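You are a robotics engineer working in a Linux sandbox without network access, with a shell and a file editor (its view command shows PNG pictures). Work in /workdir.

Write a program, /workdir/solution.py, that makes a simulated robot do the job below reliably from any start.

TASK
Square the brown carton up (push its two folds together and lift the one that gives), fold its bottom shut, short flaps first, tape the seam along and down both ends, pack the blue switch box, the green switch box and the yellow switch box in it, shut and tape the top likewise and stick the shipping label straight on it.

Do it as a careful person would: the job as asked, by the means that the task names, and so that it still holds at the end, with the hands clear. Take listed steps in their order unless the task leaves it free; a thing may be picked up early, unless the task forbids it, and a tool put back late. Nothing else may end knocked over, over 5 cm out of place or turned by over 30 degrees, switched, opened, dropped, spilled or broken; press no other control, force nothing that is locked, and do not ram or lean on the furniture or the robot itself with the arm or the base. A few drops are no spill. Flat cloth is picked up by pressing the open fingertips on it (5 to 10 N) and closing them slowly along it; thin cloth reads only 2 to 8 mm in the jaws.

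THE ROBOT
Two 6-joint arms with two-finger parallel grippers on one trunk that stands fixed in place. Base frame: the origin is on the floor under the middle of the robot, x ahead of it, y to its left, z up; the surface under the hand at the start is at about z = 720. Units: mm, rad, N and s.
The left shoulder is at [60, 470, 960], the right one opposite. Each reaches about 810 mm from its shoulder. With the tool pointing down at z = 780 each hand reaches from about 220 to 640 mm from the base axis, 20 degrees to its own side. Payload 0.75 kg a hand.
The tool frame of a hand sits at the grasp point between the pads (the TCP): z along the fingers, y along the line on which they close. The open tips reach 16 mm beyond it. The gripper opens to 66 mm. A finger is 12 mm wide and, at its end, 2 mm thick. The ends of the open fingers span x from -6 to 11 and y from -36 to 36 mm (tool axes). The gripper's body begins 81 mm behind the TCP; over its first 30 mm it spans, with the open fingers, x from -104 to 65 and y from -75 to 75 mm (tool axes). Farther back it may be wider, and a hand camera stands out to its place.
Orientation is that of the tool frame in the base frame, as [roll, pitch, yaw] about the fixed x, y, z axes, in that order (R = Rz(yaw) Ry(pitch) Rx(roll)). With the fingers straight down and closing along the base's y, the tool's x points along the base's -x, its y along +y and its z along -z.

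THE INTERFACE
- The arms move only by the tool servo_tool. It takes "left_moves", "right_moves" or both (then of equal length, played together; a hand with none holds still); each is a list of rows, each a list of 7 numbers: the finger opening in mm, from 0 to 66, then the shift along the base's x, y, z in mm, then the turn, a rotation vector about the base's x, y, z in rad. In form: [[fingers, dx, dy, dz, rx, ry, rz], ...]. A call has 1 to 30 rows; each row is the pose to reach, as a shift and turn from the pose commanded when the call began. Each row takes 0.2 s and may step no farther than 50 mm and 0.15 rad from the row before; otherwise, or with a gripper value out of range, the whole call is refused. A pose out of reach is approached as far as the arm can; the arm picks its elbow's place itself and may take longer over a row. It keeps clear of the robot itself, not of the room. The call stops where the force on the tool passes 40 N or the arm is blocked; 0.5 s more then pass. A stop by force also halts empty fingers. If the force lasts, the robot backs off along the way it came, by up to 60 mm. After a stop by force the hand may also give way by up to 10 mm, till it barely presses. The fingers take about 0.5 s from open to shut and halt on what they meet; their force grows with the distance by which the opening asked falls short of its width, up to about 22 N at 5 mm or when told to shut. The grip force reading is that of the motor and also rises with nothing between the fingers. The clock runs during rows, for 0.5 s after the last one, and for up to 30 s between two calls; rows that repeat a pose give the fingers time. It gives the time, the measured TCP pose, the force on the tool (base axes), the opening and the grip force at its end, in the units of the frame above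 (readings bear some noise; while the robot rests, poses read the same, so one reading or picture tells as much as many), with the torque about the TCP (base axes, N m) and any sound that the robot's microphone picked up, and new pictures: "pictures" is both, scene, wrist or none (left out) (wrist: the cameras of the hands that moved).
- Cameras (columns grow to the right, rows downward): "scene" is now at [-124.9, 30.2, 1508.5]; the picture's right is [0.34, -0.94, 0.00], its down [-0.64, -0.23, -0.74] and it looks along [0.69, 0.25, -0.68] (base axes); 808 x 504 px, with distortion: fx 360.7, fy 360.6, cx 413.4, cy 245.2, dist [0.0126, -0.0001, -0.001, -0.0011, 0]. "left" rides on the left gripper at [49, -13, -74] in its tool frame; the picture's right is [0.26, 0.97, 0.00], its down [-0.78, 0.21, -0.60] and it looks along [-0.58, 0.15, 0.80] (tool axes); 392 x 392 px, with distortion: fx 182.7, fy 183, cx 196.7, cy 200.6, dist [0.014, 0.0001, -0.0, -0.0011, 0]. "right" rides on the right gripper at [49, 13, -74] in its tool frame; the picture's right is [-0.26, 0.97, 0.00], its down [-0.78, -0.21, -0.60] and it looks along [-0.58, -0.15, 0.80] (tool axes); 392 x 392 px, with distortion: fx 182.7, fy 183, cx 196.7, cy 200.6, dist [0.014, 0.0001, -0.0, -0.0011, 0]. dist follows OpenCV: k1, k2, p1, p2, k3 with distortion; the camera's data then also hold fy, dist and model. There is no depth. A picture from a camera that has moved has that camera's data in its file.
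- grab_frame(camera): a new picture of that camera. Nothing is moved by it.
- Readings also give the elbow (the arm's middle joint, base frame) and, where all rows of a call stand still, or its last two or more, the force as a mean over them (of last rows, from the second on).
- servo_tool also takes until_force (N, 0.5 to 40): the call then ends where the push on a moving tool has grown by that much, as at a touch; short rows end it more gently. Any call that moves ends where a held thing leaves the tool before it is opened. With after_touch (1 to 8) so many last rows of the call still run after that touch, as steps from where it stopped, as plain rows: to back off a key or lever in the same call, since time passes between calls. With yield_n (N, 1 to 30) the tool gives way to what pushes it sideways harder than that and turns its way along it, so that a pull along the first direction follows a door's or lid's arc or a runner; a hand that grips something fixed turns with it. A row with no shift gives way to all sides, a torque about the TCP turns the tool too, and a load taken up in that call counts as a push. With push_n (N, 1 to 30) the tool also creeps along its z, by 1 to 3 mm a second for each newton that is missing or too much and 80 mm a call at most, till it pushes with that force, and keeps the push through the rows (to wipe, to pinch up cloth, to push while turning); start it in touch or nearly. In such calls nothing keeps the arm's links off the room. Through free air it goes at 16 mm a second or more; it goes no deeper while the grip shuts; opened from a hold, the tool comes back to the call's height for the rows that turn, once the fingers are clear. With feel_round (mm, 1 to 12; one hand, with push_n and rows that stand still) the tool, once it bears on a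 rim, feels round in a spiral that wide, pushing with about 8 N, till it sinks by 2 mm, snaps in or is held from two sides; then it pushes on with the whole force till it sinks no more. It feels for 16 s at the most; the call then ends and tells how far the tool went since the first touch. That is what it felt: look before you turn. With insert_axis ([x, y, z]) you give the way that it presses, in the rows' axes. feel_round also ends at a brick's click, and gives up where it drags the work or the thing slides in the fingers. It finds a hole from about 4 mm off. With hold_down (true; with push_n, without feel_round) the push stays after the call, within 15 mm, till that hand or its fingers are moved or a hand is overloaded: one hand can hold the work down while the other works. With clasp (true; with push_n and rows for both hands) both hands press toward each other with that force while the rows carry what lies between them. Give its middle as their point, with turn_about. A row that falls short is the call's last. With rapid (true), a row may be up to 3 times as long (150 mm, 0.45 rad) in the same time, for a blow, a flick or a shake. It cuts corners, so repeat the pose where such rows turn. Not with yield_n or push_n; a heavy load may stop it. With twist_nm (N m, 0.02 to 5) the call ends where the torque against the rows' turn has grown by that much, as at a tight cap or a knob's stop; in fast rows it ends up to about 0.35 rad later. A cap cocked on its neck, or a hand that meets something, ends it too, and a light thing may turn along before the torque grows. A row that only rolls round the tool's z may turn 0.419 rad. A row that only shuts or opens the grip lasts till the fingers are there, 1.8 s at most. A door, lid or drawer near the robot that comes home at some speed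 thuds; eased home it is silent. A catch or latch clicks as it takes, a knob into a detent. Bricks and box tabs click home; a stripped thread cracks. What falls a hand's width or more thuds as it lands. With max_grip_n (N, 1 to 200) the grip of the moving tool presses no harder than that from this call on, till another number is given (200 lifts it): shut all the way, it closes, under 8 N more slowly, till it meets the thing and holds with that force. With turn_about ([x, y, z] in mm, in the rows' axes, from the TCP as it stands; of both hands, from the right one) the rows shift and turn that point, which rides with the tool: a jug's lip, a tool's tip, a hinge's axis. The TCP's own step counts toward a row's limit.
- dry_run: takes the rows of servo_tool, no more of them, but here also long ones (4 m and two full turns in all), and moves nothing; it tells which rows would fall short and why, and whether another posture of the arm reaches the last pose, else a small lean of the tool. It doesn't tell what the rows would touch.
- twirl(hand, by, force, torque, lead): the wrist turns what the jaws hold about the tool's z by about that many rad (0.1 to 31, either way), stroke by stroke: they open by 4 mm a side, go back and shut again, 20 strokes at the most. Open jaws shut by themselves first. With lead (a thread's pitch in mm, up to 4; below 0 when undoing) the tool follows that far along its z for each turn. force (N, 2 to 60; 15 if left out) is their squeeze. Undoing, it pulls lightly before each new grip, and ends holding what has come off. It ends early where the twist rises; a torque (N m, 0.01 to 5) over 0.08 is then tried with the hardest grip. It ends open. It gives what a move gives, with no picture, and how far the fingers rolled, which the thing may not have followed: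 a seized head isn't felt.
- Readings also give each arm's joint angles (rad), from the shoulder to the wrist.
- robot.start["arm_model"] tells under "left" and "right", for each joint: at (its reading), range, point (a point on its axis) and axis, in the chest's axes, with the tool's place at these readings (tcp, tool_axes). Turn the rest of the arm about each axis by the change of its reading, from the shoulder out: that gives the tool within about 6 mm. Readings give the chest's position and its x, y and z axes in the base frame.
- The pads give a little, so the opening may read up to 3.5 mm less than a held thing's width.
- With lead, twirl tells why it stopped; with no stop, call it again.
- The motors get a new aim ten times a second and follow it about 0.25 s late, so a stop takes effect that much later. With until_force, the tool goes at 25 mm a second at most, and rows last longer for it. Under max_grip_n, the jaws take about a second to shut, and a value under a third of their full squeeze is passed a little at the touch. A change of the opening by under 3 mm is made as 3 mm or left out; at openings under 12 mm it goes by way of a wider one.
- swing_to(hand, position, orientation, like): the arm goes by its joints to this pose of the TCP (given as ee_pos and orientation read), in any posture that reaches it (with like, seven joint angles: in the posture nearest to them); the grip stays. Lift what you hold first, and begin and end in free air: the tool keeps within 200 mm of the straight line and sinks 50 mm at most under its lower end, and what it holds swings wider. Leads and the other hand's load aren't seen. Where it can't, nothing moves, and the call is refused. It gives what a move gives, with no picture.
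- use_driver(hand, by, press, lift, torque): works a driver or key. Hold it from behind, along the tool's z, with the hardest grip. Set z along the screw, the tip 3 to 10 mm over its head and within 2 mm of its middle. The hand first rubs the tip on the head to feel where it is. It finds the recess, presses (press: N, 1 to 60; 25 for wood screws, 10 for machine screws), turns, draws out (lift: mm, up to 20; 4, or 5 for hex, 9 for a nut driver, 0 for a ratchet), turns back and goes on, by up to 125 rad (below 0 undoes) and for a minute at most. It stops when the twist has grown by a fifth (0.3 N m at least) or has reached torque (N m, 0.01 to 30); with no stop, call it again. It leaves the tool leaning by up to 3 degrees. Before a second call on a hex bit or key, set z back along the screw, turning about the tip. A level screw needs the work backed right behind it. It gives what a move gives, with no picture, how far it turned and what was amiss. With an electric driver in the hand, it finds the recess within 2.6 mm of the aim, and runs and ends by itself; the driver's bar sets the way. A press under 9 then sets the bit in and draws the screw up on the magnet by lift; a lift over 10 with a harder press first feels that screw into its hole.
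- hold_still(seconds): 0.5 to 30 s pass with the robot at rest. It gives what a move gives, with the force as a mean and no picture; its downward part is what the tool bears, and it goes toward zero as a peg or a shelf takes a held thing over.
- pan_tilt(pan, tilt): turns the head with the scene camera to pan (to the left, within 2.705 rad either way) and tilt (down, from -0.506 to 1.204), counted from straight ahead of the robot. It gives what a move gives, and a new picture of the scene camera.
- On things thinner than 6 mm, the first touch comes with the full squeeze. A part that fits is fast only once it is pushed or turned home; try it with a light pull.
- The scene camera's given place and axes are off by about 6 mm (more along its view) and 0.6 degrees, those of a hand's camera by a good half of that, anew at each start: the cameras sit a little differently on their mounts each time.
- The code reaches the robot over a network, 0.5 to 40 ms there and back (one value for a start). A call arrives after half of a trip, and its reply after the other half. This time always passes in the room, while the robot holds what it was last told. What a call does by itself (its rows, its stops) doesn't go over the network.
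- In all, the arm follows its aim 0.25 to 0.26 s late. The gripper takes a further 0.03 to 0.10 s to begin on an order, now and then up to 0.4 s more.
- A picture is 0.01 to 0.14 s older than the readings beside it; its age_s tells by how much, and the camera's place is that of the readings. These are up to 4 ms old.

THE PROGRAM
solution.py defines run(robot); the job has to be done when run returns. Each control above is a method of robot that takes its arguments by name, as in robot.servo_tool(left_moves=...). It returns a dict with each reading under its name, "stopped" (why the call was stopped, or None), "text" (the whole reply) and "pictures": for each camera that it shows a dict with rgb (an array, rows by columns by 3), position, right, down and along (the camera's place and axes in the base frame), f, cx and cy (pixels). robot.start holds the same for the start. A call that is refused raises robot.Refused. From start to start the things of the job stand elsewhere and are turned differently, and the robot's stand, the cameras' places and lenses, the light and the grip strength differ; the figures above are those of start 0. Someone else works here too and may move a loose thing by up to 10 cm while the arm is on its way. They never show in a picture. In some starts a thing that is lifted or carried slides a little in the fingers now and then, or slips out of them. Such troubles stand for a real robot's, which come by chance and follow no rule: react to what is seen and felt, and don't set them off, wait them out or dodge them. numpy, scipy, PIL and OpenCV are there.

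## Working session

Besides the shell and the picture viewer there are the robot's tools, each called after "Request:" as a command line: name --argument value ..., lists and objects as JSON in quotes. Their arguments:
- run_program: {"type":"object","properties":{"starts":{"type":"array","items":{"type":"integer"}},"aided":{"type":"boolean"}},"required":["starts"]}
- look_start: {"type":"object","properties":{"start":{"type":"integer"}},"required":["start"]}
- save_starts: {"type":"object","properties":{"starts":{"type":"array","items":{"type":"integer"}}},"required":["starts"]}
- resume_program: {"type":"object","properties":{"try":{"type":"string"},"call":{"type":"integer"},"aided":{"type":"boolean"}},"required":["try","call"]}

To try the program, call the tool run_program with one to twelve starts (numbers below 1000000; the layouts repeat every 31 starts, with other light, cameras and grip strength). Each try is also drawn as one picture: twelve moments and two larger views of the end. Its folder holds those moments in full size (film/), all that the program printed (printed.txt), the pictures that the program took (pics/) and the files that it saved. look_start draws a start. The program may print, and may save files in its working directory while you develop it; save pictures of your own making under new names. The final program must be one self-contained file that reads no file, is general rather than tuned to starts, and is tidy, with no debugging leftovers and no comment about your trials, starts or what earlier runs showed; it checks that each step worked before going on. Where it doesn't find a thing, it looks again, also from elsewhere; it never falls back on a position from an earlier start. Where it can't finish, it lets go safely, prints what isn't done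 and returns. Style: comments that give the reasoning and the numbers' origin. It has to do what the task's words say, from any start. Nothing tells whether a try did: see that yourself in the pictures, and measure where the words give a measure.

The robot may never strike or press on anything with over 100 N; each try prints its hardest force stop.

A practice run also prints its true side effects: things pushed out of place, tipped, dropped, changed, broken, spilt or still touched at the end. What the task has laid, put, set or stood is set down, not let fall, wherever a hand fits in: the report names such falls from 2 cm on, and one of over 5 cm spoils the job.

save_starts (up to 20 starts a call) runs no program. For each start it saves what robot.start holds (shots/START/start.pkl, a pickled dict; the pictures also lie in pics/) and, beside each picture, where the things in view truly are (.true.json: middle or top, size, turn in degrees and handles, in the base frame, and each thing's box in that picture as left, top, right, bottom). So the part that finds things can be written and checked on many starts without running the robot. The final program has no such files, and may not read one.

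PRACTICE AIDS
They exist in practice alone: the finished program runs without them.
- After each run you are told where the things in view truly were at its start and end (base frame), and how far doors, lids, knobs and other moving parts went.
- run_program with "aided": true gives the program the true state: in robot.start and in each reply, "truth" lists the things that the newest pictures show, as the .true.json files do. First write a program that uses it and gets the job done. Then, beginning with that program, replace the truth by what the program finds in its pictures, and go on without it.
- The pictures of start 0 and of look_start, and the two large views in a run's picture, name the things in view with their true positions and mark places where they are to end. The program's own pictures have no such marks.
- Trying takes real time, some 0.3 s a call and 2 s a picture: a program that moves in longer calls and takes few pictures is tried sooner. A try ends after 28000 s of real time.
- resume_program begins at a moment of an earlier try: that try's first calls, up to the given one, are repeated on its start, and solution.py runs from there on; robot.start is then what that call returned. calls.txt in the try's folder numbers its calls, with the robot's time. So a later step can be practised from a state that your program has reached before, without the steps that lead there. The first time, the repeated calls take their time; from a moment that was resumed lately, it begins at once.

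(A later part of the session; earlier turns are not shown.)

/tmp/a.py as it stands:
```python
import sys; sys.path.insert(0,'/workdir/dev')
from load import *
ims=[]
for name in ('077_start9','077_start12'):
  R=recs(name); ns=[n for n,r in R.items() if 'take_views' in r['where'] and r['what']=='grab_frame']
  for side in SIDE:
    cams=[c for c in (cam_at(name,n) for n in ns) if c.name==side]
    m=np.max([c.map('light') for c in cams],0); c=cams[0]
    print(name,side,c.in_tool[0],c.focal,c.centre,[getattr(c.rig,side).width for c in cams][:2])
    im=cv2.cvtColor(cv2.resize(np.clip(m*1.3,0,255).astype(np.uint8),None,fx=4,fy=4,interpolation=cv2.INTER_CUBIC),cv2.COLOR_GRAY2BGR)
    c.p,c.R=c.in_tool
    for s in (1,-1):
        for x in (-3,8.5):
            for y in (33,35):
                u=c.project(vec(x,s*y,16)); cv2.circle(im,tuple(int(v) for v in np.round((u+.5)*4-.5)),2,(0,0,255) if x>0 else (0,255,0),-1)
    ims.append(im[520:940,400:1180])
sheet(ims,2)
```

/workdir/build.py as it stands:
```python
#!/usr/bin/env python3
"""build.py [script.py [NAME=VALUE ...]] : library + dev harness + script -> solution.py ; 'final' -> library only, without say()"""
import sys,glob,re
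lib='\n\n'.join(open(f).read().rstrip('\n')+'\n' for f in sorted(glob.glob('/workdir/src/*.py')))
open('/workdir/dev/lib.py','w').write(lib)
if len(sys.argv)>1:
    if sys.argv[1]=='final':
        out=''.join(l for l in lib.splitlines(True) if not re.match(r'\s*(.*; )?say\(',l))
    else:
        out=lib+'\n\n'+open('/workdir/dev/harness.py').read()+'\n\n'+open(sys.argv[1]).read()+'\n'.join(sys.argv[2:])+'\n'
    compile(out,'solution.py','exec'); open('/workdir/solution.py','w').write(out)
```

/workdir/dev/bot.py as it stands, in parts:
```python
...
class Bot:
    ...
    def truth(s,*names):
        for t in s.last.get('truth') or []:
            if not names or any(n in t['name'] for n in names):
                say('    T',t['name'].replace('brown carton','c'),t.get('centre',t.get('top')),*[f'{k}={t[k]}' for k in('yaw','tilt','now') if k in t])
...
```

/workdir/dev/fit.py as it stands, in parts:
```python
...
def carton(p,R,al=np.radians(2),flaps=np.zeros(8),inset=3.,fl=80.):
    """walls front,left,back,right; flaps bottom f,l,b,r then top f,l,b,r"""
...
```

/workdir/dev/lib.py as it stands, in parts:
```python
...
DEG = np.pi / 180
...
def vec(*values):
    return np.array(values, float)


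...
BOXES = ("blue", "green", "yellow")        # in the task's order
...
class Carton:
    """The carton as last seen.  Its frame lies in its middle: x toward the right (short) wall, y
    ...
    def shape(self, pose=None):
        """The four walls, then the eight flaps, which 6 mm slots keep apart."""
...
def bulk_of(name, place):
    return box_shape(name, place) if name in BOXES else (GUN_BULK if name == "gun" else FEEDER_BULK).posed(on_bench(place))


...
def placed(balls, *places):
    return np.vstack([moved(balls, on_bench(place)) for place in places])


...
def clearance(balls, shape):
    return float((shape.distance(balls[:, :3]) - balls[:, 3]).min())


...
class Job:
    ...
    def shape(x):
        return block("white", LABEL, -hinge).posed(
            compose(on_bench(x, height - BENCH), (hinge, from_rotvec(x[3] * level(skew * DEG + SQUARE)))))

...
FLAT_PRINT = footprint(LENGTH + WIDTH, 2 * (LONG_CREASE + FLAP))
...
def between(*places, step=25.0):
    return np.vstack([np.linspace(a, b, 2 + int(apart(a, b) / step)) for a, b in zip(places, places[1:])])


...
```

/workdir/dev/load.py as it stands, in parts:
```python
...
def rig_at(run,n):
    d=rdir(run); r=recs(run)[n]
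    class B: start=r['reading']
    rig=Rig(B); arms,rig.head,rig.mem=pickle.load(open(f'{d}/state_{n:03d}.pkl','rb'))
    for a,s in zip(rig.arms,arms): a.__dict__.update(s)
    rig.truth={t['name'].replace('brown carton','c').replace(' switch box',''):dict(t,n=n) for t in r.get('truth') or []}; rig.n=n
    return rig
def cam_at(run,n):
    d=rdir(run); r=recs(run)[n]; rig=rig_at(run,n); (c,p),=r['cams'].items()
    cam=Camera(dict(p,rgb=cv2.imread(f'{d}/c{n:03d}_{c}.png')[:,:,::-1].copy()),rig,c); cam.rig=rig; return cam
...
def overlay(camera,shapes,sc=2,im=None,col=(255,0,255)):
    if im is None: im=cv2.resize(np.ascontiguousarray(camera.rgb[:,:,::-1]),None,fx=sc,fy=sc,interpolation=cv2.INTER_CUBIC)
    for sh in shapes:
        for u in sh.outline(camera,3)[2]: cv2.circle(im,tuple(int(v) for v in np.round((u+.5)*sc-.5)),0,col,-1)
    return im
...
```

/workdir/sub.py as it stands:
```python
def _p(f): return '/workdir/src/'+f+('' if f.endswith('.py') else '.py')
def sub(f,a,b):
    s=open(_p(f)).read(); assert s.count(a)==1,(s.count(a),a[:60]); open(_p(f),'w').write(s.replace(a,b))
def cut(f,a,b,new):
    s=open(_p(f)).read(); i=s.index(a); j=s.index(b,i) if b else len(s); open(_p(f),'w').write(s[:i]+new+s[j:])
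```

```bash
cd /workdir && cat src/o_room.py src/p_run.py src/h_job.py
```

```text
# ----------------------------------------------------------------------------------------------
# Making room.  The flat carton lies hemmed in, or askew, or too far off for the left hand, so it
# is slid to where both hands can get at its folds, and boxes in the way are set aside.
# ----------------------------------------------------------------------------------------------
HANDY = vec(390, -160, -87 * DEG)          # where both arms are stiffest along the carton
NEAREST = 348                              # x of its middle; nearer, it would overhang the bench too far
SLIDING = 6.0                              # N on each hand
BENCH_FRICTION = 0.4


def footprint(length, width):
    """Points that fill a rectangle just over the bench, as balls of no size."""
    return np.array([(u, v, 20, 0) for u in np.linspace(-length / 2, length / 2, 13) for v in np.linspace(-width / 2, width / 2, 9)])


FLAT_PRINT = footprint(LENGTH + WIDTH, 2 * (LONG_CREASE + FLAP))
OPEN_PRINT = footprint(LENGTH + 30, 2 * (LONG_CREASE + FLAP))


def apart(a, b):
    """How far a corner of the flat carton moves from one place to the other, roughly."""
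    return norm((b - a) * (1, 1, 230))


def between(*places, step=25.0):
    return np.vstack([np.linspace(a, b, 2 + int(apart(a, b) / step)) for a, b in zip(places, places[1:])])


def plan_room(job):
    """The places through which to slide the carton (none, if it lies well); the boxes that have to go,
    each with whether it blocks that slide; and balls that fill all the room that is needed."""
    start = job.carton.place
    things = {name: bulk_of(name, place) for name, place in job.places.items()}
    hands = np.vstack([hand_balls(pose[:2], OPEN) for stage in fold_stages(job, np.zeros(3))[1:] for pose in stage.values()]) - (0, 0, BENCH, 0)
    hands = hands[hands[:, 2] - hands[:, 3] < 95]
    at_start = {name: clearance(placed(FLAT_PRINT, start), shape) for name, shape in things.items()}

    def needed(goal):
        return np.vstack([placed(hands, goal), placed(OPEN_PRINT, *between(goal, WORK, step=80)[:-1])])

    def cost(goal, way):
        """1 for a slide, 3 for each box to be moved, and more for each thing that is passed closely."""
        total = bool(way) + apart(goal, HANDY) / 250 + sum(map(apart, [start] + way, way)) / 500
        swept = placed(FLAT_PRINT, *between(start, *way)) if way else placed(FLAT_PRINT, goal)
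        for name, shape in things.items():
            room = clearance(needed(goal) if name in BOXES else placed(hands, goal), shape) + (0 if way else 6)
            room = min(room, clearance(swept, shape) + max(12 - at_start[name], 0))
            squeeze_ = max(14 - room, 0) / 5 if room > 6 else 30 - room
            total += min(squeeze_, 3) if name in BOXES else squeeze_
        return total

    def in_reach(goal, room=AMPLE):        # the rising flaps must also miss the robot's table
        return clearance(placed(footprint(340, 262), goal), FURNITURE) > room - 6 and \
            all(job.merit(arm, path, FURNITURE) > room for arm, path in together(*fold_stages(job, goal)).items())

    handy = abs(start[2] - HANDY[2]) < 22 * DEG and in_reach(start, 5)     # a slide ends a few mm off its goal
    best = (cost(start, []) if handy else np.inf, start, [])
    goals = [vec(x, y, angle * DEG) for x in range(NEAREST, 470, 12) for y in range(-280, -80, 12) for angle in range(-105, -69, 5)]
    for least, goal in sorted(((cost(goal, []) + 1 + apart(start, goal) / 500, goal) for goal in goals), key=lambda g: g[0]):
        if least >= best[0]:
            break
        if apart(start, goal) > 8 and in_reach(goal):
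            turning = [vec(*spot[:2] + shift, angle) for spot in (start, goal) for shift in ((0, 0), (40, 0), (-40, 0), (0, 40), (0, -40))
                       for angle in (start[2], goal[2])]
            ways = [[goal]] + [[a, b, goal] for a, b in zip(turning[::2], turning[1::2])
                               if abs(goal[2] - start[2]) > 15 * DEG and a[0] >= min(start[0], NEAREST)]
            best = min(best, *((cost(goal, way), goal, way) for way in ways), key=lambda b: b[0])
    total, goal, way = best
    say('   room',round(total,1),start/(1,1,DEG),[w/(1,1,DEG) for w in way])
    if total > 20:
        raise Failed("there is no room to square the carton up")
    swept = placed(FLAT_PRINT, *between(start, *way)) if way else placed(FLAT_PRINT, goal)
    boxes = {name: clearance(swept, things[name]) <= min(6, at_start[name] - 6) for name in BOXES if name in things}
    boxes = {name: on_way for name, on_way in boxes.items() if on_way or clearance(needed(goal), things[name]) <= 6 * bool(way)}
    return way, boxes, np.vstack([swept, needed(goal), placed(OPEN_PRINT, WORK, LYING)])


def pressing_on(arm, spot, dip, skew, place, height=0.0):
    """A shut hand on this spot of the flat carton, skewed so far from pointing away from its shoulder."""
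    p, R = on_bench(place, np.interp(spot[0], (-190, -30), (7.7, 13.4)) + height)      # its folded walls gape a little
    point = p + R @ vec(*spot, 0)
    return hand_at(point, aim(heading(point - shoulder(arm.side)) / DEG + skew, dip), 0.0, TIP_LOWEST)


def pressing_ways(job, arm, places):
    """Spots by which this hand can take the carton along, each with its worth and the hand's path."""
    obstacles, ways = job.things("carton", "bench"), []
    for spot in [vec(u, v) for u in (-170, -135, -85, 0, 85, 135, 170) for v in (0, -60, 60, -110, 110)]:
        for dip, skew in ((80, 0), (72, 0), (72, 30), (72, -30), (65, 0), (65, 30), (65, -30), (60, 0)):
            path = [pressing_on(arm, spot, dip, skew, *stage) for stage in ((places[0], 70), (places[0], 12), *zip(places), (places[-1], 60))]
            # Nearer to the robot than 280 the carton may overhang the bench.
            if all(pose[0][0] > 280 and joint_room(inverse(arm.side, *pose[:2])) > 0.08 for pose in path) and job.merit(arm, path, obstacles) > 5:
                ways.append((spot, 3 * dip - 0.3 * abs(spot[1]), path))     # steep fingers grip best, and walls are firmer than flaps
                break
    return ways


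def sliding_paths(job, places):
    """For each hand, a way onto the carton, along with it and off it; None if there is none."""
    lefts = pressing_ways(job, job.left, places)
    pairs = [(min(norm(a - b), 260) + worth_a + worth_b, left, right)       # only hands far apart can turn it
             for b, worth_b, right in (pressing_ways(job, job.right, places) if lefts else ()) for a, worth_a, left in lefts if norm(a - b) > 150]
    for _, left, right in sorted(pairs, key=lambda pair: -pair[0]):
        if all(gap_between(arm_balls(job.left, inverse("left", *a[:2]), 0), arm_balls(job.right, inverse("right", *b[:2]), 0)) > 15
               for a, b in zip(left, right)):
            return {job.left: left, job.right: right}
    return None


def slide(job, way):
    """Slide the flat carton through these places, or as far as one setting of the hands allows."""
    places = between(job.carton.place, *way, step=45)
    paths = next(filter(None, (sliding_paths(job, places[:count]) for count in range(len(places), 1, -1))), None)
    if paths is None:                      # too far off for one hand: the other draws it nearer, unturned
        places = between(places[0], vec(*way[-1][:2], places[0][2]), step=45)
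        ways = [(worth - norm(spot), arm, path) for arm in job.rig.arms for spot, worth, path in pressing_ways(job, arm, places)]
        if not ways:
            raise Failed("the flat carton is out of the hands' reach")
        paths = dict([max(ways, key=lambda w: w[0])[1:]])
    count = min(map(len, paths.values())) - 3
    say('   slide',count,'of',len(places),*[(np.round(p[2][0]),round(np.arcsin(-p[2][1][2,2])/DEG)) for p in paths.values()])
    job.begin(paths)
    if not job.carton_stayed():
        return
    down = {arm: -SLIDING * Z for arm in paths}
    job.move({arm: path[1:2] for arm, path in paths.items()}, 100)
    job.move({arm: path[2:3] for arm, path in paths.items()}, 30, push=down, rest=1)
    # Each millimetre by which the card is not where it was thought would change the push by 3 N.
    paths = {arm: [raised(pose, arm.pose[0][2] - arm.target[0][2]) for pose in path] for arm, path in paths.items()}
    for n in range(3, count + 2):
        steps = {arm: path[n][0] - path[n - 1][0] for arm, path in paths.items()}
        job.move({arm: path[n:n + 1] for arm, path in paths.items()}, 60,
                 push={arm: down[arm] + BENCH_FRICTION * SLIDING * step / max(norm(step), 5) for arm, step in steps.items()})
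    job.move({arm: [arm.target] for arm in paths}, push=down, rest=1)
    job.move({arm: path[-1:] for arm, path in paths.items()}, 80)
    job.carton = Carton("lying", places[count - 1], FOLDED)


def room_made(job):
    """One step toward room for squaring up; True once there is that room."""
    way, boxes, reserved = plan_room(job)
    if not any(shift_box(job, colour, reserved) for colour in boxes):
        if any(boxes.values()) or (boxes and not way):
            raise Failed("there is no room for the boxes")
        if way:
            slide(job, way)
    return not (boxes or way)
# ----------------------------------------------------------------------------------------------
# The job.  Each step begins with a look at how things stand, so it can be repeated till it is done.
# ----------------------------------------------------------------------------------------------
def repeat(job, step, tries, *arms):
    """Call the step till it tells that it is done.  After a mishap these arms, or both, withdraw."""
    trouble = "it did not work"
    for attempt in range(tries):
        try:
            if step(attempt):
                return
        except Failed as error:
            trouble = error
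            say('   TROUBLE',error)
            job.withdraw(*arms)
    raise Failed(trouble)


def get_bearings(job):
    job.places = survey(job.rig)
    job.carton = Carton("lying", job.places.pop("carton"), FOLDED)
    for name in (*BOXES, "gun", "label"):
        if name not in job.places:
            job.places[name] = job.search(name)


def open_carton(job):
    bites = itertools.cycle(BITES)

    def step(_):
        empty_hands(job)
        camera = job.look_round()
        if job.carton.corner < 8 * DEG:
            place = find_flat_carton(camera)
            if place is None:
                raise Failed("the flat carton is not to be seen")
            job.carton = Carton("lying", place, FOLDED)
            if not room_made(job):
                return False
        else:
            job.find_carton(corners=CORNERS, within=80.0, turn=16)
        return square_up(job, next(bites))

    repeat(job, step, 30)


def see_stance(job, *stances):
    """Look which of these stances the carton has; the one that it should have is tried first."""
    camera = job.look_round()
    for within, turn in ((60.0, 16), (220.0, 88)):
        for stance in sorted(stances, key=lambda s: s != job.carton.stance):
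            guess = job.carton.changed(stance=stance)
            shut = max(guess.flaps) > SQUARE / 2           # taped flaps keep it square
            found = find_carton(camera, guess, None if shut else CORNERS[-3:], within, turn)
            if found:
                job.carton = found
                return stance
    raise Failed("the carton is not to be seen as it should be")


def set_up(job, stance):
    """Stand the lying carton up where it is to be worked on."""
    def step(_):
        if see_stance(job, "lying", stance) == stance:
            return True
        stand_up(job, stance)

    repeat(job, step, 5)


def turn_over(job):
    def step(_):
        job.look_round()
        if job.find_carton(LAID_DOWN, Carton("inverted", WORK, upper=[SQUARE] * 4)).stance == "lying":
            return True
        move_carton(job, LAID_DOWN)

    repeat(job, step, 4)
    set_up(job, "upright")


def shut_flaps(job):
    def step(_):
        if not carton_at_work(job):
            return False
        if job.carton.flaps[BACK] > 30 * DEG:          # all four have been folded
            hold_down(job)
        elif job.carton.flaps[FRONT] > 20 * DEG or fold_short_flaps(job):
            fold_long_flaps(job)
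            job.park(job.right)
        else:
            return False
        if not flaps_are_shut(job):
            raise Jammed("the flaps are not shut")
        return True

    repeat(job, step, 6)


def tape_seam(job):
    def one_pass(attempt):
        if not job.right.load:
            repeat(job, lambda _: take_gun(job), 8, job.right)
        hold_down(job)
        return run_tape(job, 1 + 0.1 * attempt)

    for _ in range(2):
        job.gun_home = None
        repeat(job, one_pass, 5, job.right)
        repeat(job, lambda _: gun_returned(job), 10)
        if taped(job):
            return
    print("The tape was heard to go on, but is not seen all along the seam.")


STEPS = (("finding the things", get_bearings),
         ("squaring the carton up", open_carton),
         ("standing it bottom up", lambda job: set_up(job, "inverted")),
         ("folding the bottom shut", shut_flaps),
         ("taping the bottom", tape_seam),
         ("turning the carton over", turn_over),
         ("packing the boxes", lambda job: repeat(job, lambda _: pack_next(job), 24)),
         ("folding the top shut", shut_flaps),
         ("taping the top", tape_seam),
         ("sticking the label on", lambda job: repeat(job, lambda _: stick_label(job), 3)))


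def leave_off(job):
    """Put down what is held and get the hands clear, as far as that can be done."""
    for action in (job.withdraw, lambda: empty_hands(job), job.park):
        try:
            action()
        except (Failed, job.rig.robot.Refused) as error:
            print(f"While clearing away: {error}.")


def work(job, first=0):
    for number, (name, step) in list(enumerate(STEPS))[first:]:
        say('== STEP',number,name,'call',job.rig.n)
        try:
            step(job)
        except (Failed, job.rig.robot.Refused) as error:
            say('GAVE UP',error)
            print(f"Stopped, because {error}.  Not done: {', '.join(name for name, _ in STEPS[number:])}.")
            if job.carton:
                leave_off(job)
            return
    job.park()


def run(robot):
    work(Job(Rig(robot)))
# ----------------------------------------------------------------------------------------------
# The state of the job, and what all its steps need.
# ----------------------------------------------------------------------------------------------
# Where the carton stands to be shut and taped: both hands reach all of it, each from its own end.
WORK = vec(420, -200, -70 * DEG)
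AMPLE = 10.0       # mm of room that count as enough on a straight move


class Job:
    def __init__(self, rig):
        self.rig, self.left, self.right = rig, rig.left, rig.right
        self.carton = None
        self.places = {}                   # of the boxes, the "gun" and the "label", while on the bench
        self.gun_home = None
        self.carried = None                # (arm, colour, where it stood, grip) of the last box taken

    def shapes(self, *left_out):
        """The loose things."""
        shapes = [bulk_of(name, place) for name, place in self.places.items() if name not in left_out]
        return shapes + ([] if "carton" in left_out else [self.carton.shape()])

    def things(self, *left_out):
        """All that an arm has to keep clear of."""
        return joined(FURNITURE, *self.shapes(*left_out), *([] if "bench" in left_out else [BENCH_TOP]))

    def park(self, *arms):
        for arm in arms or (self.right, self.left):
            travel(arm, PARKED, self.things())

    def merit(self, arm, path, obstacles, first=0):
        """The room round the arm on this path, in mm, or that left in the joints if it is scarcer."""
        joints = arm.plan(path)[1]
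        if joints <= 0:
            return -np.inf
        postures = [inverse(arm.side, *pose[:2]) for pose in path]
        balls = np.vstack([arm_balls(arm, q, *pose[2:]) for q, pose in zip(postures[first:], path[first:])])
        bend = min(q[4] for q in postures)                 # a straight wrist may flip over
        return min(80 * joints, 50 * bend, clearance(balls, obstacles))

    def best(self, arm, paths, *left_out):
        """The first of these paths that has ample room, or else the roomiest."""
        obstacles, merits = self.things(*left_out), []
        for path in paths:
            merits.append(self.merit(arm, path, obstacles))
            if merits[-1] > AMPLE:
                break
        return paths[int(np.argmax(merits))]

    def begin(self, paths):
        """Bring each hand to the first pose of its path, in a posture that suits all of it."""
        postures = {arm: arm.plan(path) for arm, path in paths.items()}
        for arm, (q, room) in postures.items():
            if room < 0:
                raise Failed(f"the {arm.side} hand cannot reach its work")
        for arm, (q, _) in postures.items():
            travel(arm, q, self.things())
            if len(paths[arm][0]) > 2 and paths[arm][0][2] != arm.opening and not arm.load:
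                self.rig.grip(arm, paths[arm][0][2])

    def move(self, paths, speed=150.0, **options):
        """A move in which nothing should stop the hands."""
        if not self.rig.move(paths, speed, **options):
            raise Jammed(f"a hand was stopped ({self.rig.reading['stopped'] or 'out of reach'})")

    def back_off(self, arm, by, speed=120.0):
        self.move({arm: [raised(arm.target, by)]}, speed)

    def let_go(self, arm, opening=OPEN):
        arm.unload()
        self.rig.grip(arm, opening, rest=1)

    def withdraw(self, *arms):
        """After a mishap: get each hand away from what it is at, upward or backward as there is room."""
        obstacles = self.things()
        for arm in arms or (self.right, self.left):
            if np.abs(arm.goal - PARKED).max() < 0.01:
                continue
            if not arm.load:
                self.let_go(arm, max(arm.opening, min(arm.width + 14, OPEN)))
            back = -arm.target[1][:, 2]
            paths = [[arm.target] + [raised(arm.target, k * way) for k in (0.3, 0.6, 1)]
                     for way in (150 * Z, 90 * back + 40 * Z, 70 * Z, 50 * back)]
            path = max(paths, key=lambda p: sum(self.merit(arm, [p[0], pose], obstacles, 1) for pose in p[1:]))
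            with contextlib.suppress(Failed):      # as far as it reaches
                for pose in path[1:]:
                    self.rig.move({arm: [pose]}, 80)
            self.rig.resync(arm)

    def note(self, name, place):
        """A thing was not where it was thought to be, but here; None if that is not known."""
        self.places.pop(name, None)
        if place is not None:
            self.places[name] = place

    def look_round(self, *arms):
        """With the arms out of the way, bring the places of the loose things up to date."""
        self.park(*arms)
        camera, carton = self.rig.look(), self.carton.shape()

        def hidden(name, place):           # partly behind the carton, a thing seems to lie elsewhere
            shape = bulk_of(name, place)
            return (carton.depth(camera.p, shape.points(*shape.outline(camera, 25)[:2]) - camera.p) < 1).mean() > 0.15

        for name, known in self.places.items():
            place = find_thing(camera, name)
            if place is not None and not (hidden(name, known) and hidden(name, place)):
                self.places[name] = place
        return camera

    def search(self, name, *arms):
        """The place of a loose thing: as the head sees it, or else one of these hands from over the bench."""
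        self.park(*arms)
        place = find_thing(self.rig.look(), name)
        for arm, spot in ((self.right, (450, -480)), (self.left, (450, 170)), (self.right, (620, -280)), (self.left, (580, 0)), (self.right, (520, -750))):
            if place is None and arm in (arms or self.rig.arms):
                spot = vec(*spot, BENCH)
                self.begin({arm: [(*viewing(spot, aim(heading(spot - shoulder(arm.side)) / DEG, 105), 400), OPEN)]})
                place = find_thing(self.rig.look(arm.side), name)
                self.park(arm)
        if place is None:
            raise Failed(f"the {name} is not to be found")
        return place

    def find_carton(self, *others, **unknown):
        """Look for the carton as it should now be, or as it may also be; first with the arms where they are."""
        for attempt in range(3):
            if attempt:
                self.park()
            if attempt == 2:
                unknown.update(within=220.0, turn=88)
            camera = self.rig.look()
            found = list(filter(None, (find_carton(camera, guess, **unknown) for guess in (self.carton, *others))))
            if found:
                self.carton = max(found, key=lambda carton: carton.share)
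                return self.carton
        raise Failed("the carton is not to be seen as it should be")

    def carton_stayed(self):
        """With the hands about to touch it: is the carton still where it was seen?"""
        found, fit = refit([self.rig.look()], self.carton)
        return fit.share > 0.25 and norm((found.place - self.carton.place) * (1, 1, 130)) < 6


def together(*stages):
    """Paths for both hands from stages that each give a pose for both."""
    return {arm: [stage[arm] for stage in stages] for arm in stages[0]}
```

```bash
cd /workdir && ls runs/099_start129 | head; ls runs/099_start129/pics | tail -5; cat dev/load.py; cat dev/u4.py; cat simall.sh; ls dev
```

```text
c004_scene.png
c005_scene.png
c007_left.png
c009_left.png
c011_left.png
c013_left.png
c015_left.png
c017_left.png
c019_left.png
c021_left.png
083_scene.png
084_scene.json
084_scene.png
085_scene.json
085_scene.png
import sys,pickle,glob; sys.path.insert(0,'/workdir/dev')
from lib import *
np.set_printoptions(suppress=True,precision=1,linewidth=200)
_c={}
import os
def rdir(run): return f'/workdir/runs/{run}' if os.path.isdir(f'/workdir/runs/{run}') else sorted(glob.glob(f'/workdir/runs/{run}*'))[0]
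def recs(run):
    if run not in _c:
        o={}
        with open(rdir(run)+'/log.pkl','rb') as f:
            while True:
                try: r=pickle.load(f); o[r['n']]=r
                except EOFError: break
        _c[run]=o
    return _c[run]
def rig_at(run,n):
    d=rdir(run); r=recs(run)[n]
    class B: start=r['reading']
    rig=Rig(B); arms,rig.head,rig.mem=pickle.load(open(f'{d}/state_{n:03d}.pkl','rb'))
    for a,s in zip(rig.arms,arms): a.__dict__.update(s)
    rig.truth={t['name'].replace('brown carton','c').replace(' switch box',''):dict(t,n=n) for t in r.get('truth') or []}; rig.n=n
    return rig
def cam_at(run,n):
    d=rdir(run); r=recs(run)[n]; rig=rig_at(run,n); (c,p),=r['cams'].items()
    cam=Camera(dict(p,rgb=cv2.imread(f'{d}/c{n:03d}_{c}.png')[:,:,::-1].copy()),rig,c); cam.rig=rig; return cam
def ortho(cam,pose,us,vs,h,sc=3,grid=20):
    U,V=np.meshgrid(np.arange(us[0],us[1],1/sc),np.arange(vs[1],vs[0],-1/sc))
    px=cam.project(pose[0]+np.stack([U,V,np.full_like(U,h)],-1)@pose[1].T).astype(np.float32)
    im=cv2.remap(np.ascontiguousarray(cam.rgb[:,:,::-1]),px,None,cv2.INTER_CUBIC)
    if grid:
        for u in range(int(np.ceil(us[0]/grid))*grid,us[1],grid):
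            for v in range(int(np.ceil(vs[0]/grid))*grid,vs[1],grid): cv2.drawMarker(im,(int((u-us[0])*sc),int((vs[1]-v)*sc)),(0,255,255) if u==0 or v==0 else (255,255,0),cv2.MARKER_CROSS,5)
    return im
def overlay(camera,shapes,sc=2,im=None,col=(255,0,255)):
    if im is None: im=cv2.resize(np.ascontiguousarray(camera.rgb[:,:,::-1]),None,fx=sc,fy=sc,interpolation=cv2.INTER_CUBIC)
    for sh in shapes:
        for u in sh.outline(camera,3)[2]: cv2.circle(im,tuple(int(v) for v in np.round((u+.5)*sc-.5)),0,col,-1)
    return im
def sheet(ims,cols,name='/workdir/v/b.png'):
    h=max(i.shape[0] for i in ims); w=max(i.shape[1] for i in ims); o=np.zeros((h*-(-len(ims)//cols),w*cols,3),np.uint8)
    for k,i in enumerate(ims): o[k//cols*h:k//cols*h+i.shape[0],k%cols*w:k%cols*w+i.shape[1]]=i
    cv2.imwrite(name,o)
from load import *
import lib
rig=rig_at('098',600); job=Job(rig)
for k,v in rig.mem['job'].items():
    if isinstance(v,tuple) and v and isinstance(v[0],str) and v[0]=='Carton':
        c=Carton('lying',(0,0,0)); c.__dict__.update(v[1]); v=c
    setattr(job,k,v)
place=vec(658,-652,90*DEG); arm=job.right; obstacles=job.things('gun','bench')
inward, at_start = heading(shoulder("right") - place), clearance(placed(GUN_BALLS, place), obstacles)
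print(at_start,job.places)
for far,turn in itertools.product((45,90,135,180),(0,40,-40)):
    way=level(inward+turn*DEG); goal=place+far*way
    ms=[job.merit(arm,[hand_at(vec(*spot[:2], BENCH + GUN_HEIGHT + height), aim(inward / DEG + 180, dip), 0.0, TIP_LOWEST) for spot, height in ((place, 70), (place, 8), (place, 0), (goal, 0), (goal, 70))],obstacles) for dip in (80,70,60,50,40)]
    print(far,turn,round(gun_room(job,goal-20*way),1),np.array(ms),clearance(placed(GUN_BALLS, *between(place, goal)), obstacles))
cd /workdir; python3 build.py; (python3 dev/a.py "${1:-range(0,16)}" b > /tmp/o1 2>&1 & python3 dev/a.py "${2:-range(16,31)}" c > /tmp/o2 2>&1; wait); cat /tmp/o1 /tmp/o2 | sed 's/run_tape.[rl].arms:[-0-9]* *//g;s/run_tape.r.furn:-[0-4] *//;s/shift //g;s/set_box_down.r.furn:[-0-9]* *//;s/\(blue\|green\|yellow\) \[[-0-9 .]*\] */\1>/g;s/right/R/g;s/left/L/g;s/  */ /g' | grep -v '^ *$'
__pycache__
a.py
b.py
bot.py
cam.py
drop.py
dry.py
drypatch.py
fit.py
full.py
g2.py
g3.py
g4.py
g5.py
gun.py
guns.pkl
gunset.pkl
guntest.py
harness.py
kin.py
lat.py
lay.py
lib.py
load.py
off.py
over.py
plot.py
q1.py
retape.py
s1.py
s10.py
s11.py
s12.py
s13.py
s14.py
s15.py
s16.py
s17.py
s18.py
s19.py
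s2.py
s20.py
s21.py
s22.py
s3.py
s4.py
s5.py
s6.py
s7.py
s8.py
s9.py
sim.py
study.pkl
study.py
study2.py
study3.py
study4.py
study5.py
t1.py
t10.py
t11.py
t12.py
t2.py
t3.py
t4.py
t5.py
t6.py
t7.py
t8.py
t9.py
t_cal.py
t_cal2.py
t_cal3.py
t_cal4.py
t_cal5.py
t_cal6.py
t_find.py
t_give.py
t_give2.py
t_tips.py
t_views.py
tapetest.py
truth0.py
u1.py
u2.py
u3.py
u4.py
u5.py
u6.py
```

```bash
cd /workdir && cat src/m_pack.py
```

```text
# ----------------------------------------------------------------------------------------------
# The switch boxes.  A box's frame lies under its middle, x along it; a grip is the hand in that frame.
# ----------------------------------------------------------------------------------------------
BOX_MASS = 0.2
BOX_BALLS = np.array([(x, 0, BOX[2] / 2, 38) for x in (-38, 0, 38)])
FLOOR = 2 * CARD + 0.5             # of the carton, over the bench


def box_grip(dip, ahead=0.0):
    return hand_at(vec(ahead, 0, BOX[2] - 19), aim(0, dip))


# Only at this slant does the hand fit between the long flaps: its camera then ends 110 mm before
# the fingertips and its mount 35 mm beyond them, so the box is held that far beyond its middle.
PACKING_GRIP = box_grip(60, 30)
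PLAIN_GRIPS = [box_grip(dip) for dip in (80, 65, 50)] + [box_grip(65, ahead) for ahead in (-36, 30)]
OFF_MIDDLE = 27.0                  # the gripper, 154 mm wide, gets no nearer to an end of the carton
RELAY = vec(350, 20)               # where both hands get at a box with ease
STRETCHED = 1.14                   # rad at the shoulder; leaning out farther, its motor cannot lift a box
SLOT = 76.0                        # the room that a box needs with the fingers beside it


def reaching(place, grip, opening=OPEN):
    """The hand's way down onto a box at this place."""
    grasp = compose(on_bench(place), grip)
    return [(*raised(grasp, height), opening) for height in (110, 35, 0)]


def way_to_box(job, arm, place, grips, obstacles):
    """The best way down to a box that stands there: its merit, the grip, and the place end for end as it
    suits.  The fingers count as closed on it, as their slanted backs just nudge a close neighbour aside."""
    options = []
    for grip, spot in itertools.product(grips, (place, place + np.pi * Z)):
        path = reaching(spot, grip, BOX[1])
        merit = min(job.merit(arm, path, obstacles), AMPLE)
        if merit > -np.inf:
            merit = min(merit, 250 * (STRETCHED - inverse(arm.side, *path[-1][:2])[1]))
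        options.append((merit, grip, spot))
    return max(options, key=lambda option: option[0])


def take_box(job, arm, colour, grip):
    """Lift the box; False if it has gone."""
    place = way_to_box(job, arm, job.places[colour], [grip], job.things(colour))[2]
    job.begin({arm: reaching(place, grip)})
    for stage, speed in ((1, 150), (2, 50)):
        camera = job.rig.look(arm.side)
        place = Fit(lambda x: [(camera, box_shape(colour, x))], place, (5, 5, 0.06), (14, 9, 6, 4), spacing=4).x
        say('   box',colour,place/(1,1,DEG),round(filled(camera, box_shape(colour, place)),2))
        if filled(camera, box_shape(colour, place)) < 0.7:
            break
        job.move({arm: [reaching(place, grip)[stage]]}, speed)
    else:
        if arm.pose[0][2] < arm.target[0][2] + 7:      # else a finger stands on something
            job.rig.grip(arm, 0, rest=2)
    if not BOX[2] - 6 < arm.width < BOX[1] + 5:
        job.let_go(arm)
        job.move({arm: reaching(place, grip)[:1]})
        job.note(colour, find_box(job.rig.look(arm.side), colour))
        return False
    del job.places[colour]
    job.carried = (arm, colour, place, grip)
    p, R = invert(grip)
    arm.load, arm.held = (BOX_MASS, p + R @ (BOX[2] / 2 * Z)), moved(BOX_BALLS, (p, R))
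    job.back_off(arm, 100, 100)
    return True


def set_box_down(job, arm, colour, place, grip):
    path = reaching(place, grip, 0.0)
    job.begin({arm: path})
    job.move({arm: [raised(path[2], 15)]})
    job.move({arm: path[2:]}, 30, push={arm: -1 * Z}, rest=1)
    job.let_go(arm)
    job.places[colour] = place
    job.back_off(arm, 90)


def place_for_box(job, colour, reserved):
    """An arm, its grip, and a place to which it can bring the box, clear of the reserved balls; or
    None.  Best is one from which the right hand can pack it, else one that the left can come back to."""
    standing = Carton("upright", WORK).shape()
    now, later = job.things(colour), joined(job.things(colour, "carton"), standing)
    others = joined(job.things(colour, "bench"), standing)
    holds = sorted(((way_to_box(job, arm, job.places[colour], [grip], now)[0], arm, grip)
                    for grip in PLAIN_GRIPS for arm in (job.right, job.left)), key=lambda hold: -hold[0])
    holds = [hold[1:] for hold in holds if hold[0] > min(holds[0][0] - 2, 3)]
    # The bench's near edge and its sides may lie close, but what stands on it shows how far it goes.
    across = np.concatenate([shape.centres[:, 1] + s * np.abs(shape.axes[:, 1]).sum(1) for shape in job.shapes() for s in (1, -1)])
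    spots = []
    for x, y in sorted(((x, y) for x in range(320, 680, 20) for y in range(-600, 400, 20)), key=lambda s: norm(s - RELAY)):
        for turn in (0, -30, 30, -60, 60, 90):
            spot = vec(x, y, heading(vec(x, y) - shoulder("right")[:2]) + turn * DEG)
            balls = placed(BOX_BALLS, spot)
            if across.min() + 26 < balls[:, 1].min() and balls[:, 1].max() < across.max() - 26:
                spots.append((min([clearance(balls, others)] + [gap_between(balls, zone) + 6 for zone in reserved]), spot))
    for need, direct in ((AMPLE - 1, True), (3, True), (3, False))[:2 + len(reserved)]:
        for spot in (spot for room, spot in spots if room > need):
            if not direct or way_to_box(job, job.right, spot, [PACKING_GRIP], later)[0] > need:
                for arm, grip in holds:
                    merit, _, place = way_to_box(job, arm, spot, [grip], now if direct else joined(now, later))
                    if merit > need and (direct or arm is job.left):
                        return arm, grip, place
    return None


def shift_box(job, colour, *reserved):
    """Set the box down in a better place; False if there is none."""
    plan = place_for_box(job, colour, reserved)
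    say('   shift',colour,job.places[colour]/(1,1,DEG),plan and (plan[0].side,plan[2]/(1,1,DEG)))
    if plan:
        arm, grip, place = plan
        if take_box(job, arm, colour, grip):
            set_box_down(job, arm, colour, place, grip)
    return bool(plan)


def empty_hands(job):
    """What a mishap has left in a hand goes back where it stood."""
    for arm in job.rig.arms:
        if arm.load and arm.load[0] == BOX_MASS:
            set_box_down(job, *job.carried)
        elif arm.load:
            put_gun_back(job)


def in_carton(carton, x, y):
    """The place of a box that lies across the carton."""
    return vec(*carton.at(x, y, 0)[:2], carton.place[2] + SQUARE)


def look_inside(job):
    """For each box in the carton, from where to where it reaches along the carton."""
    arm, carton = job.right, job.carton
    R = aim(carton.place[2] / DEG + 90, 98)
    job.begin({arm: [(*hand_at(carton.at(0, -35, 205), R, local=CAMERA_AT), OPEN)]})
    camera, (p, R), inside = job.rig.look("right"), carton.pose, {}
    for colour in BOXES:
        place = find_box(camera, colour, FLOOR)
        if place is not None:
            x, y, _ = (on_bench(place)[0] - p) @ R
            half = np.abs(level(place[2] - carton.place[2])) @ BOX / 2
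            if abs(x) < LENGTH / 2 and abs(y) < WIDTH / 2:
                inside[colour] = (x - half, x + half)
            say('   inside',colour,np.round((x,y,half)))
    return inside


def free_span(inside):
    """The stretch of the carton's floor without a box on it that the hand can best get at."""
    ends = [-LENGTH / 2, *np.ravel(sorted(inside.values())), LENGTH / 2]
    return max(zip(ends[::2], ends[1::2]), key=lambda span: np.ptp(np.clip(span, -65, 65)))


def make_room(job, low, high):
    """Push the boxes to the carton's ends with the backs of the fingers."""
    arm, carton = job.right, job.carton

    def pushing(x, height, opening):
        return (*compose(on_bench(in_carton(carton, x, 12), FLOOR + height + 7), box_grip(68, 17)), opening)

    start = np.clip((low + high) / 2, -24, 24)
    job.begin({arm: [pushing(start, 170, 0.0), pushing(start, 0, 0.0)]})
    if not job.carton_stayed():
        return
    job.move({arm: [pushing(start, 130, 0.0), pushing(start, 32, 0.0)]}, 120)
    job.move({arm: [pushing(start, 0, 0.0)]}, 60)
    for edge, x in ((low, -18), (high, 18)):
        if abs(edge) < 50:
            # Opened at a stroke, the fingers would knock the box over.
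            job.move({arm: [pushing(start + k * (x - start), 0, arm.opening + k * (OPEN - arm.opening))
                            for k in np.linspace(0.2, 1, 5)]}, 40, rest=1)
            start = x
    job.move({arm: [pushing(start / 2, 30, OPEN), pushing(start / 2, 170, OPEN)]}, 120)


def put_in(job, x):
    arm, carton = job.right, job.carton

    def carrying(y, height, opening=0.0):
        return (*compose(on_bench(in_carton(carton, x, y), FLOOR + height), PACKING_GRIP), opening)

    job.begin({arm: [carrying(2, 225), carrying(12, 0)]})
    if not job.carton_stayed():
        raise Jammed("the carton has been moved")
    job.move({arm: [carrying(2, 160), carrying(12, 110), carrying(12, 12)]}, 100)
    job.move({arm: [carrying(12, 0)]}, 30, push={arm: -1 * Z}, rest=1)
    job.let_go(arm, 62.0)
    job.move({arm: [carrying(12, 38, 62.0), carrying(12, 170, 62.0), carrying(12, 200, 62.0)]}, 120)


def pack_next(job):
    """One step toward a packed carton; True once all the boxes are seen to lie in it."""
    empty_hands(job)
    if not carton_at_work(job):
        return False
    inside = look_inside(job) if set(BOXES) - set(job.places) else {}
    waiting = [colour for colour in BOXES if colour not in inside]
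    if not waiting:
        return True
    colour, (low, high) = waiting[0], free_span(inside)
    # The first box goes toward the left end, the second toward the right, the last between them.
    x = np.clip((-OFF_MIDDLE, OFF_MIDDLE, (low + high) / 2)[len(inside)], -OFF_MIDDLE, OFF_MIDDLE)
    if min(x - low, high - x) < SLOT / 2:
        make_room(job, low, high)
    elif colour not in job.places:
        job.places[colour] = job.search(colour)
    elif way_to_box(job, job.right, job.places[colour], [PACKING_GRIP], job.things(colour))[0] > 2:
        if take_box(job, job.right, colour, PACKING_GRIP):
            put_in(job, x)
    elif not shift_box(job, colour):
        raise Failed(f"the {colour} box is out of reach")
    return False
```

```bash
cd /workdir && cat > dev/u7.py <<'EOF'
from load import *
import lib
def job_at(run,n):
    rig=rig_at(run,n); job=Job(rig)
    for k,v in rig.mem['job'].items():
        if isinstance(v,tuple) and v and isinstance(v[0],str) and v[0]=='Carton':
            c=Carton('lying',(0,0,0)); c.__dict__.update(v[1]); v=c
        setattr(job,k,v)
    return job
if __name__=='__main__':
    job=job_at('099_start129',46)
    print({k:v/(1,1,DEG) for k,v in job.places.items()}, job.carton.place/(1,1,DEG))
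    for k,t in job.rig.truth.items(): print(k,t.get('centre'),t.get('yaw'))
    start=job.carton.place
    things = {name: bulk_of(name, place) for name, place in job.places.items()}
    print({name: clearance(placed(FLAT_PRINT, start), shape) for name, shape in things.items()})
    goal=vec(348,-244,-90*DEG)
    print({name: clearance(placed(FLAT_PRINT, *between(start,goal)), shape) for name, shape in things.items()})
    cam=cam_at('099_start129',46)
    im=overlay(cam,list(things.values())+[job.carton.shape()],2)
    cv2.imwrite('/workdir/v/b.png',im[300:1000,500:1616])
EOF
python3 build.py && cd dev && python3 u7.py; cd ..; grep -l "room" runs/*start{5,36,67,98}/log.txt 2>/dev/null | while read f; do echo $f; grep -m3 " room" $f; done
```

```text
{'blue': array([325.5, -41.6, 173.9]), 'green': array([355.3,  54.3, 172.1]), 'yellow': array([356.1, 145.7,  -0.9]), 'gun': array([ 513.2, -507.6,   11.4]), 'label': array([501.6,   9.7, -29.7])} [ 333.1 -313.5  -70.3]
c [304.0, -234.0, 722.0] -70.0
blue [323.0, -37.0, 743.0] -6.0
c inside None -70.0
green [352.0, 57.0, 743.0] -9.0
yellow [353.0, 150.0, 743.0] -1.0
shipping label [502.0, 14.0, 795.0] -119.0
c back bottom flap [272.0, -415.0, 731.0] None
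red tape gun [476.0, -518.0, 749.0] 13.0
c back wall [358.0, -384.0, 731.0] None
c back top flap [444.0, -353.0, 731.0] None
{'blue': 22.644600952374482, 'green': 112.9535012099157, 'yellow': 210.2413819032693, 'gun': -0.4436211766520515, 'label': 80.65173136795343}
{'blue': -15.367658112090606, 'green': 75.78273958085578, 'yellow': 173.49691307741037, 'gun': -0.4436211766520515, 'label': 5.5170918837915295}
runs/092_start67/log.txt
   room 7.1 [ 332.3 -309.5  -70.5] [array([ 348., -244.,  -90.])]
", line 2215, in room_made
runs/093_start98/log.txt
   room 6.8 [ 332.9 -312.6  -70.3] [array([ 348., -244.,  -90.])]
   room 3.8 [ 333.  -312.5  -70.3] [array([ 348., -244.,  -90.])]
   room 0.5 [ 350.3 -252.   -87.7] []
```

View /workdir/v/b.png

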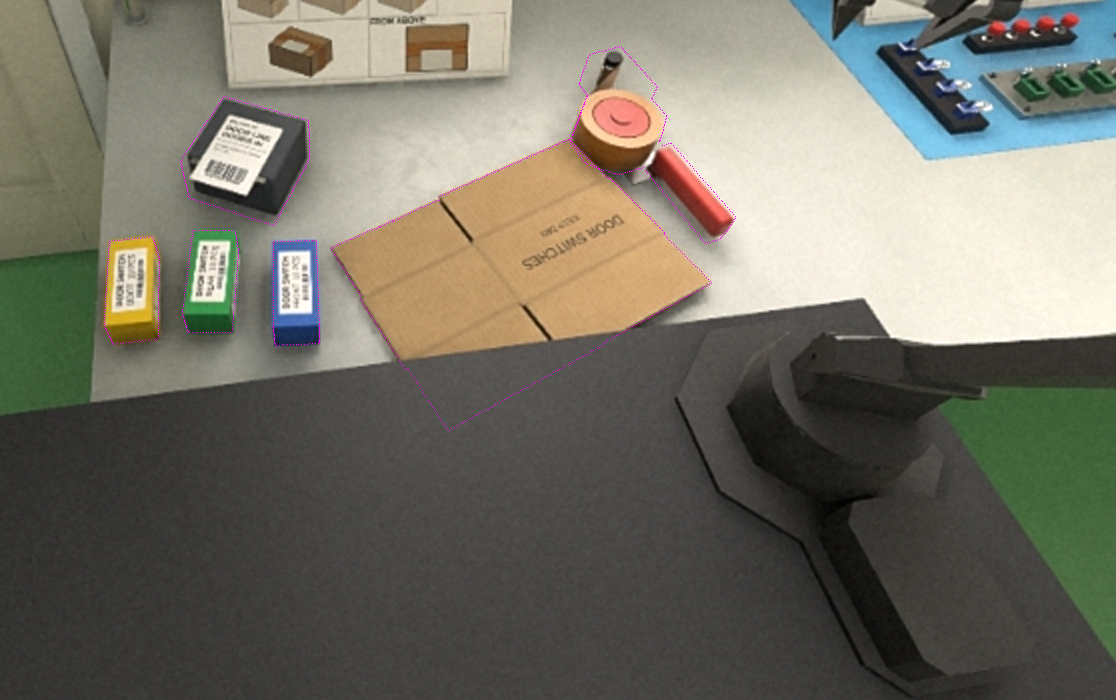

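```bash
cd /workdir && cat > e.py <<'EOF'
from sub import *
sub('o_room.py','''            squeeze_ = max(14 - room, 0) / 5 if room > 6 else 30 - room
            total += min(squeeze_, 3) if name in BOXES else squeeze_''','''            crowding = max(14 - room, 0) / 5 + 2 * max(6 - room, 0)
            total += min(crowding, 3) if name in BOXES else crowding''')
sub('o_room.py','if total > 20:','if total > 35:')
EOF
python3 e.py; grep -n "STEP\|TROUBLE\|inside\|box \|shift\|GAVE" runs/099_start135/log.txt | sed -n 1,90p | cut -c1-170
```

```text
1:== STEP 0 finding the things call 0
8:== STEP 1 squaring the carton up call 44
12:   shift blue [441.9  16.3  10.7] ('right', array([ 340., -460.,  -28.]))
14:   box blue [443.5  17.5  10.5] 1.0
15:#48 t_box.take_box R 441 18 780 e -2 0 -2 a0 F -1 -1 1 w66 |  
17:   box blue [442.3  17.2  10.5] 1.0
18:#50 t_box.take_box R 443 17 746 e 0 -0 -1 a0 F -0 -0 1 w66 |  
19:#51 t_box.take_box R 442 17 745 e -1 0 -2 a0 F 1 0 8 w52 |  
97:== STEP 2 standing it bottom up call 115
112:== STEP 3 folding the bottom shut call 127
148:== STEP 4 taping the bottom call 162
268:== STEP 5 turning the carton over call 232
307:== STEP 6 packing the boxes call 266
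314:   box blue [ 338.  -460.8  152.1] 1.0
315:#272 _next.take_box R 311 -446 783 e -1 0 1 a0 F 1 1 1 w66 |  
317:   box blue [ 339.3 -462.5  151.7] 1.0
318:#274 _next.take_box R 312 -448 747 e -1 0 -1 a0 F -2 -0 1 w66 |  
319:#275 _next.take_box R 313 -448 747 e 0 1 -0 a0 F -4 1 3 w52 |  
331:#289 k_inside.begin R 403 -202 932 e -2 1 -2 a0 F 1 0 1 w66 |  
333:   inside blue [-22.   8.  27.]
345:   inside blue [-69.   5.  32.]
346:   shift green [346.7 148.7 172.3] ('left', array([340. ,  20. ,  60.3]))
349:   box green [346.7 147.8 172.1] 1.0
350:#306 t_box.take_box L 347 148 783 e 1 0 1 a0 F 1 -1 1 w66 |  
352:   box green [346.8 148.  172.2] 1.0
353:#308 t_box.take_box L 347 148 747 e 1 -0 -0 a0 F 1 -1 2 w66 |  
354:#309 t_box.take_box L 346 147 746 e -0 -1 -1 a0 F 1 0 4 w52 |  
366:   inside blue [-69.   5.  31.]
368:   box green [341.1  22.7  60.7] 1.0
369:#326 _next.take_box R 353 48 782 e -2 -1 0 a0 F 1 0 2 w66 |  
371:   box green [339.9  21.8  60.4] 1.0
372:#328 _next.take_box R 354 46 747 e -1 -1 0 a0 F -0 1 1 w66 |  
373:#329 _next.take_box R 354 47 746 e -0 -1 -1 a0 F 1 -1 4 w52 |  
385:#342 k_inside.begin R 400 -188 935 e -3 2 1 a0 F -3 -3 0 w66 |  
387:   inside blue [-69.   4.  35.]
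388:   inside green [22. 13. 27.]
401:   inside blue [-80.   9.  27.]
402:   inside green [85. 11. 28.]
403:   shift yellow [485.8  93.6  97. ] ('left', array([340. ,  20. , 240.3]))
405:   box yellow [486.6  92.9 277.4] 1.0
406:#359 t_box.take_box L 481 127 784 e -1 -2 2 a0 F 2 -1 2 w66 |  
408:   box yellow [486.6  94.1 277.5] 1.0
409:#361 t_box.take_box L 482 126 777 e 0 0 0 a0 F -1 2 6 w65 |  stopped in row 4 (left hand): the force on the tool passed its limit at 54 N (the readings
410:   TROUBLE a hand was stopped (stopped in row 4 (left hand): the force on the tool passed its limit at 54 N (the readings are from after the stop); the commanded pose
424:   inside blue [-81.   9.  27.]
425:   inside green [85. 12. 28.]
426:   shift yellow [485.7  93.6  97. ] ('left', array([340. ,  20. , 240.3]))
428:   box yellow [486.6  93.4 277.5] 1.0
429:#380 t_box.take_box L 479 127 782 e -3 -2 0 a1 F -1 -1 2 w66 |  
431:   box yellow [486.4  94.2 277.5] 1.0
432:#382 t_box.take_box L 480 128 771 e 0 0 0 a0 F -3 2 4 w65 |  stopped in row 4 (left hand): the force on the tool passed its limit at 46 N (the readings
433:   TROUBLE a hand was stopped (stopped in row 4 (left hand): the force on the tool passed its limit at 46 N (the readings are from after the stop); the commanded pose
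447:   inside blue [-80.  10.  27.]
448:   inside green [86. 12. 28.]
449:   shift yellow [485.8  93.7  97.1] ('left', array([340. ,  20. , 240.3]))
451:   box yellow [486.7  93.7 277.4] 1.0
452:#401 t_box.take_box L 481 127 781 e -1 -2 -1 a1 F 0 -1 0 w66 |  
454:   box yellow [486.5  94.2 277.5] 1.0
455:#403 t_box.take_box L 482 128 776 e 0 0 0 a0 F -3 2 5 w65 |  stopped in row 4 (left hand): the force on the tool passed its limit at 50 N (the readings
456:   TROUBLE a hand was stopped (stopped in row 4 (left hand): the force on the tool passed its limit at 50 N (the readings are from after the stop); the commanded pose
470:   inside blue [-81.   9.  27.]
471:   inside green [85. 12. 29.]
472:   shift yellow [485.6  93.6  97.2] ('left', array([340. ,  20. , 240.3]))
474:   box yellow [486.7  93.4 277.4] 1.0
475:#422 t_box.take_box L 481 129 783 e -1 0 1 a0 F -1 -0 2 w66 |  
477:   box yellow [486.6  94.  277.5] 1.0
478:#424 t_box.take_box L 482 129 778 e 0 0 0 a0 F -2 2 5 w65 |  stopped in row 4 (left hand): the force on the tool passed its limit at 52 N (the readings
479:   TROUBLE a hand was stopped (stopped in row 4 (left hand): the force on the tool passed its limit at 52 N (the readings are from after the stop); the commanded pose
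493:   inside blue [-80.   9.  27.]
494:   inside green [85. 11. 28.]
495:   shift yellow [485.7  93.7  97.1] ('left', array([340. ,  20. , 240.3]))
497:   box yellow [486.6  93.4 277.4] 1.0
498:#443 t_box.take_box L 482 126 783 e 0 -3 1 a0 F 0 -0 1 w66 |  
500:   box yellow [486.6  94.2 277.5] 1.0
501:#445 t_box.take_box L 483 127 780 e 0 0 0 a0 F -2 1 5 w65 |  stopped in row 4 (left hand): the force on the tool passed its limit at 52 N (the readings
502:   TROUBLE a hand was stopped (stopped in row 4 (left hand): the force on the tool passed its limit at 52 N (the readings are from after the stop); the commanded pose
516:   inside blue [-80.   9.  27.]
517:   inside green [86. 12. 28.]
518:   shift yellow [485.7  93.6  97.1] ('left', array([340. ,  20. , 240.3]))
520:   box yellow [486.3  93.4 277.4] 1.0
521:#464 t_box.take_box L 481 129 782 e -0 -0 -0 a0 F -0 0 1 w66 |  
523:   box yellow [486.5  94.7 277.5] 1.0
524:#466 t_box.take_box L 482 129 775 e 0 0 0 a0 F -2 2 5 w65 |  stopped in row 4 (left hand): the force on the tool passed its limit at 49 N (the readings
525:   TROUBLE a hand was stopped (stopped in row 4 (left hand): the force on the tool passed its limit at 49 N (the readings are from after the stop); the commanded pose
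539:   inside blue [-80.   9.  27.]
540:   inside green [85. 12. 28.]
541:   shift yellow [485.7  93.7  97.1] ('left', array([340. ,  20. , 240.3]))
543:   box yellow [486.4  93.6 277.5] 1.0
544:#485 t_box.take_box L 482 129 780 e -0 -1 -2 a0 F 1 -1 1 w66 |  
546:   box yellow [486.7  94.6 277.5] 1.0
```

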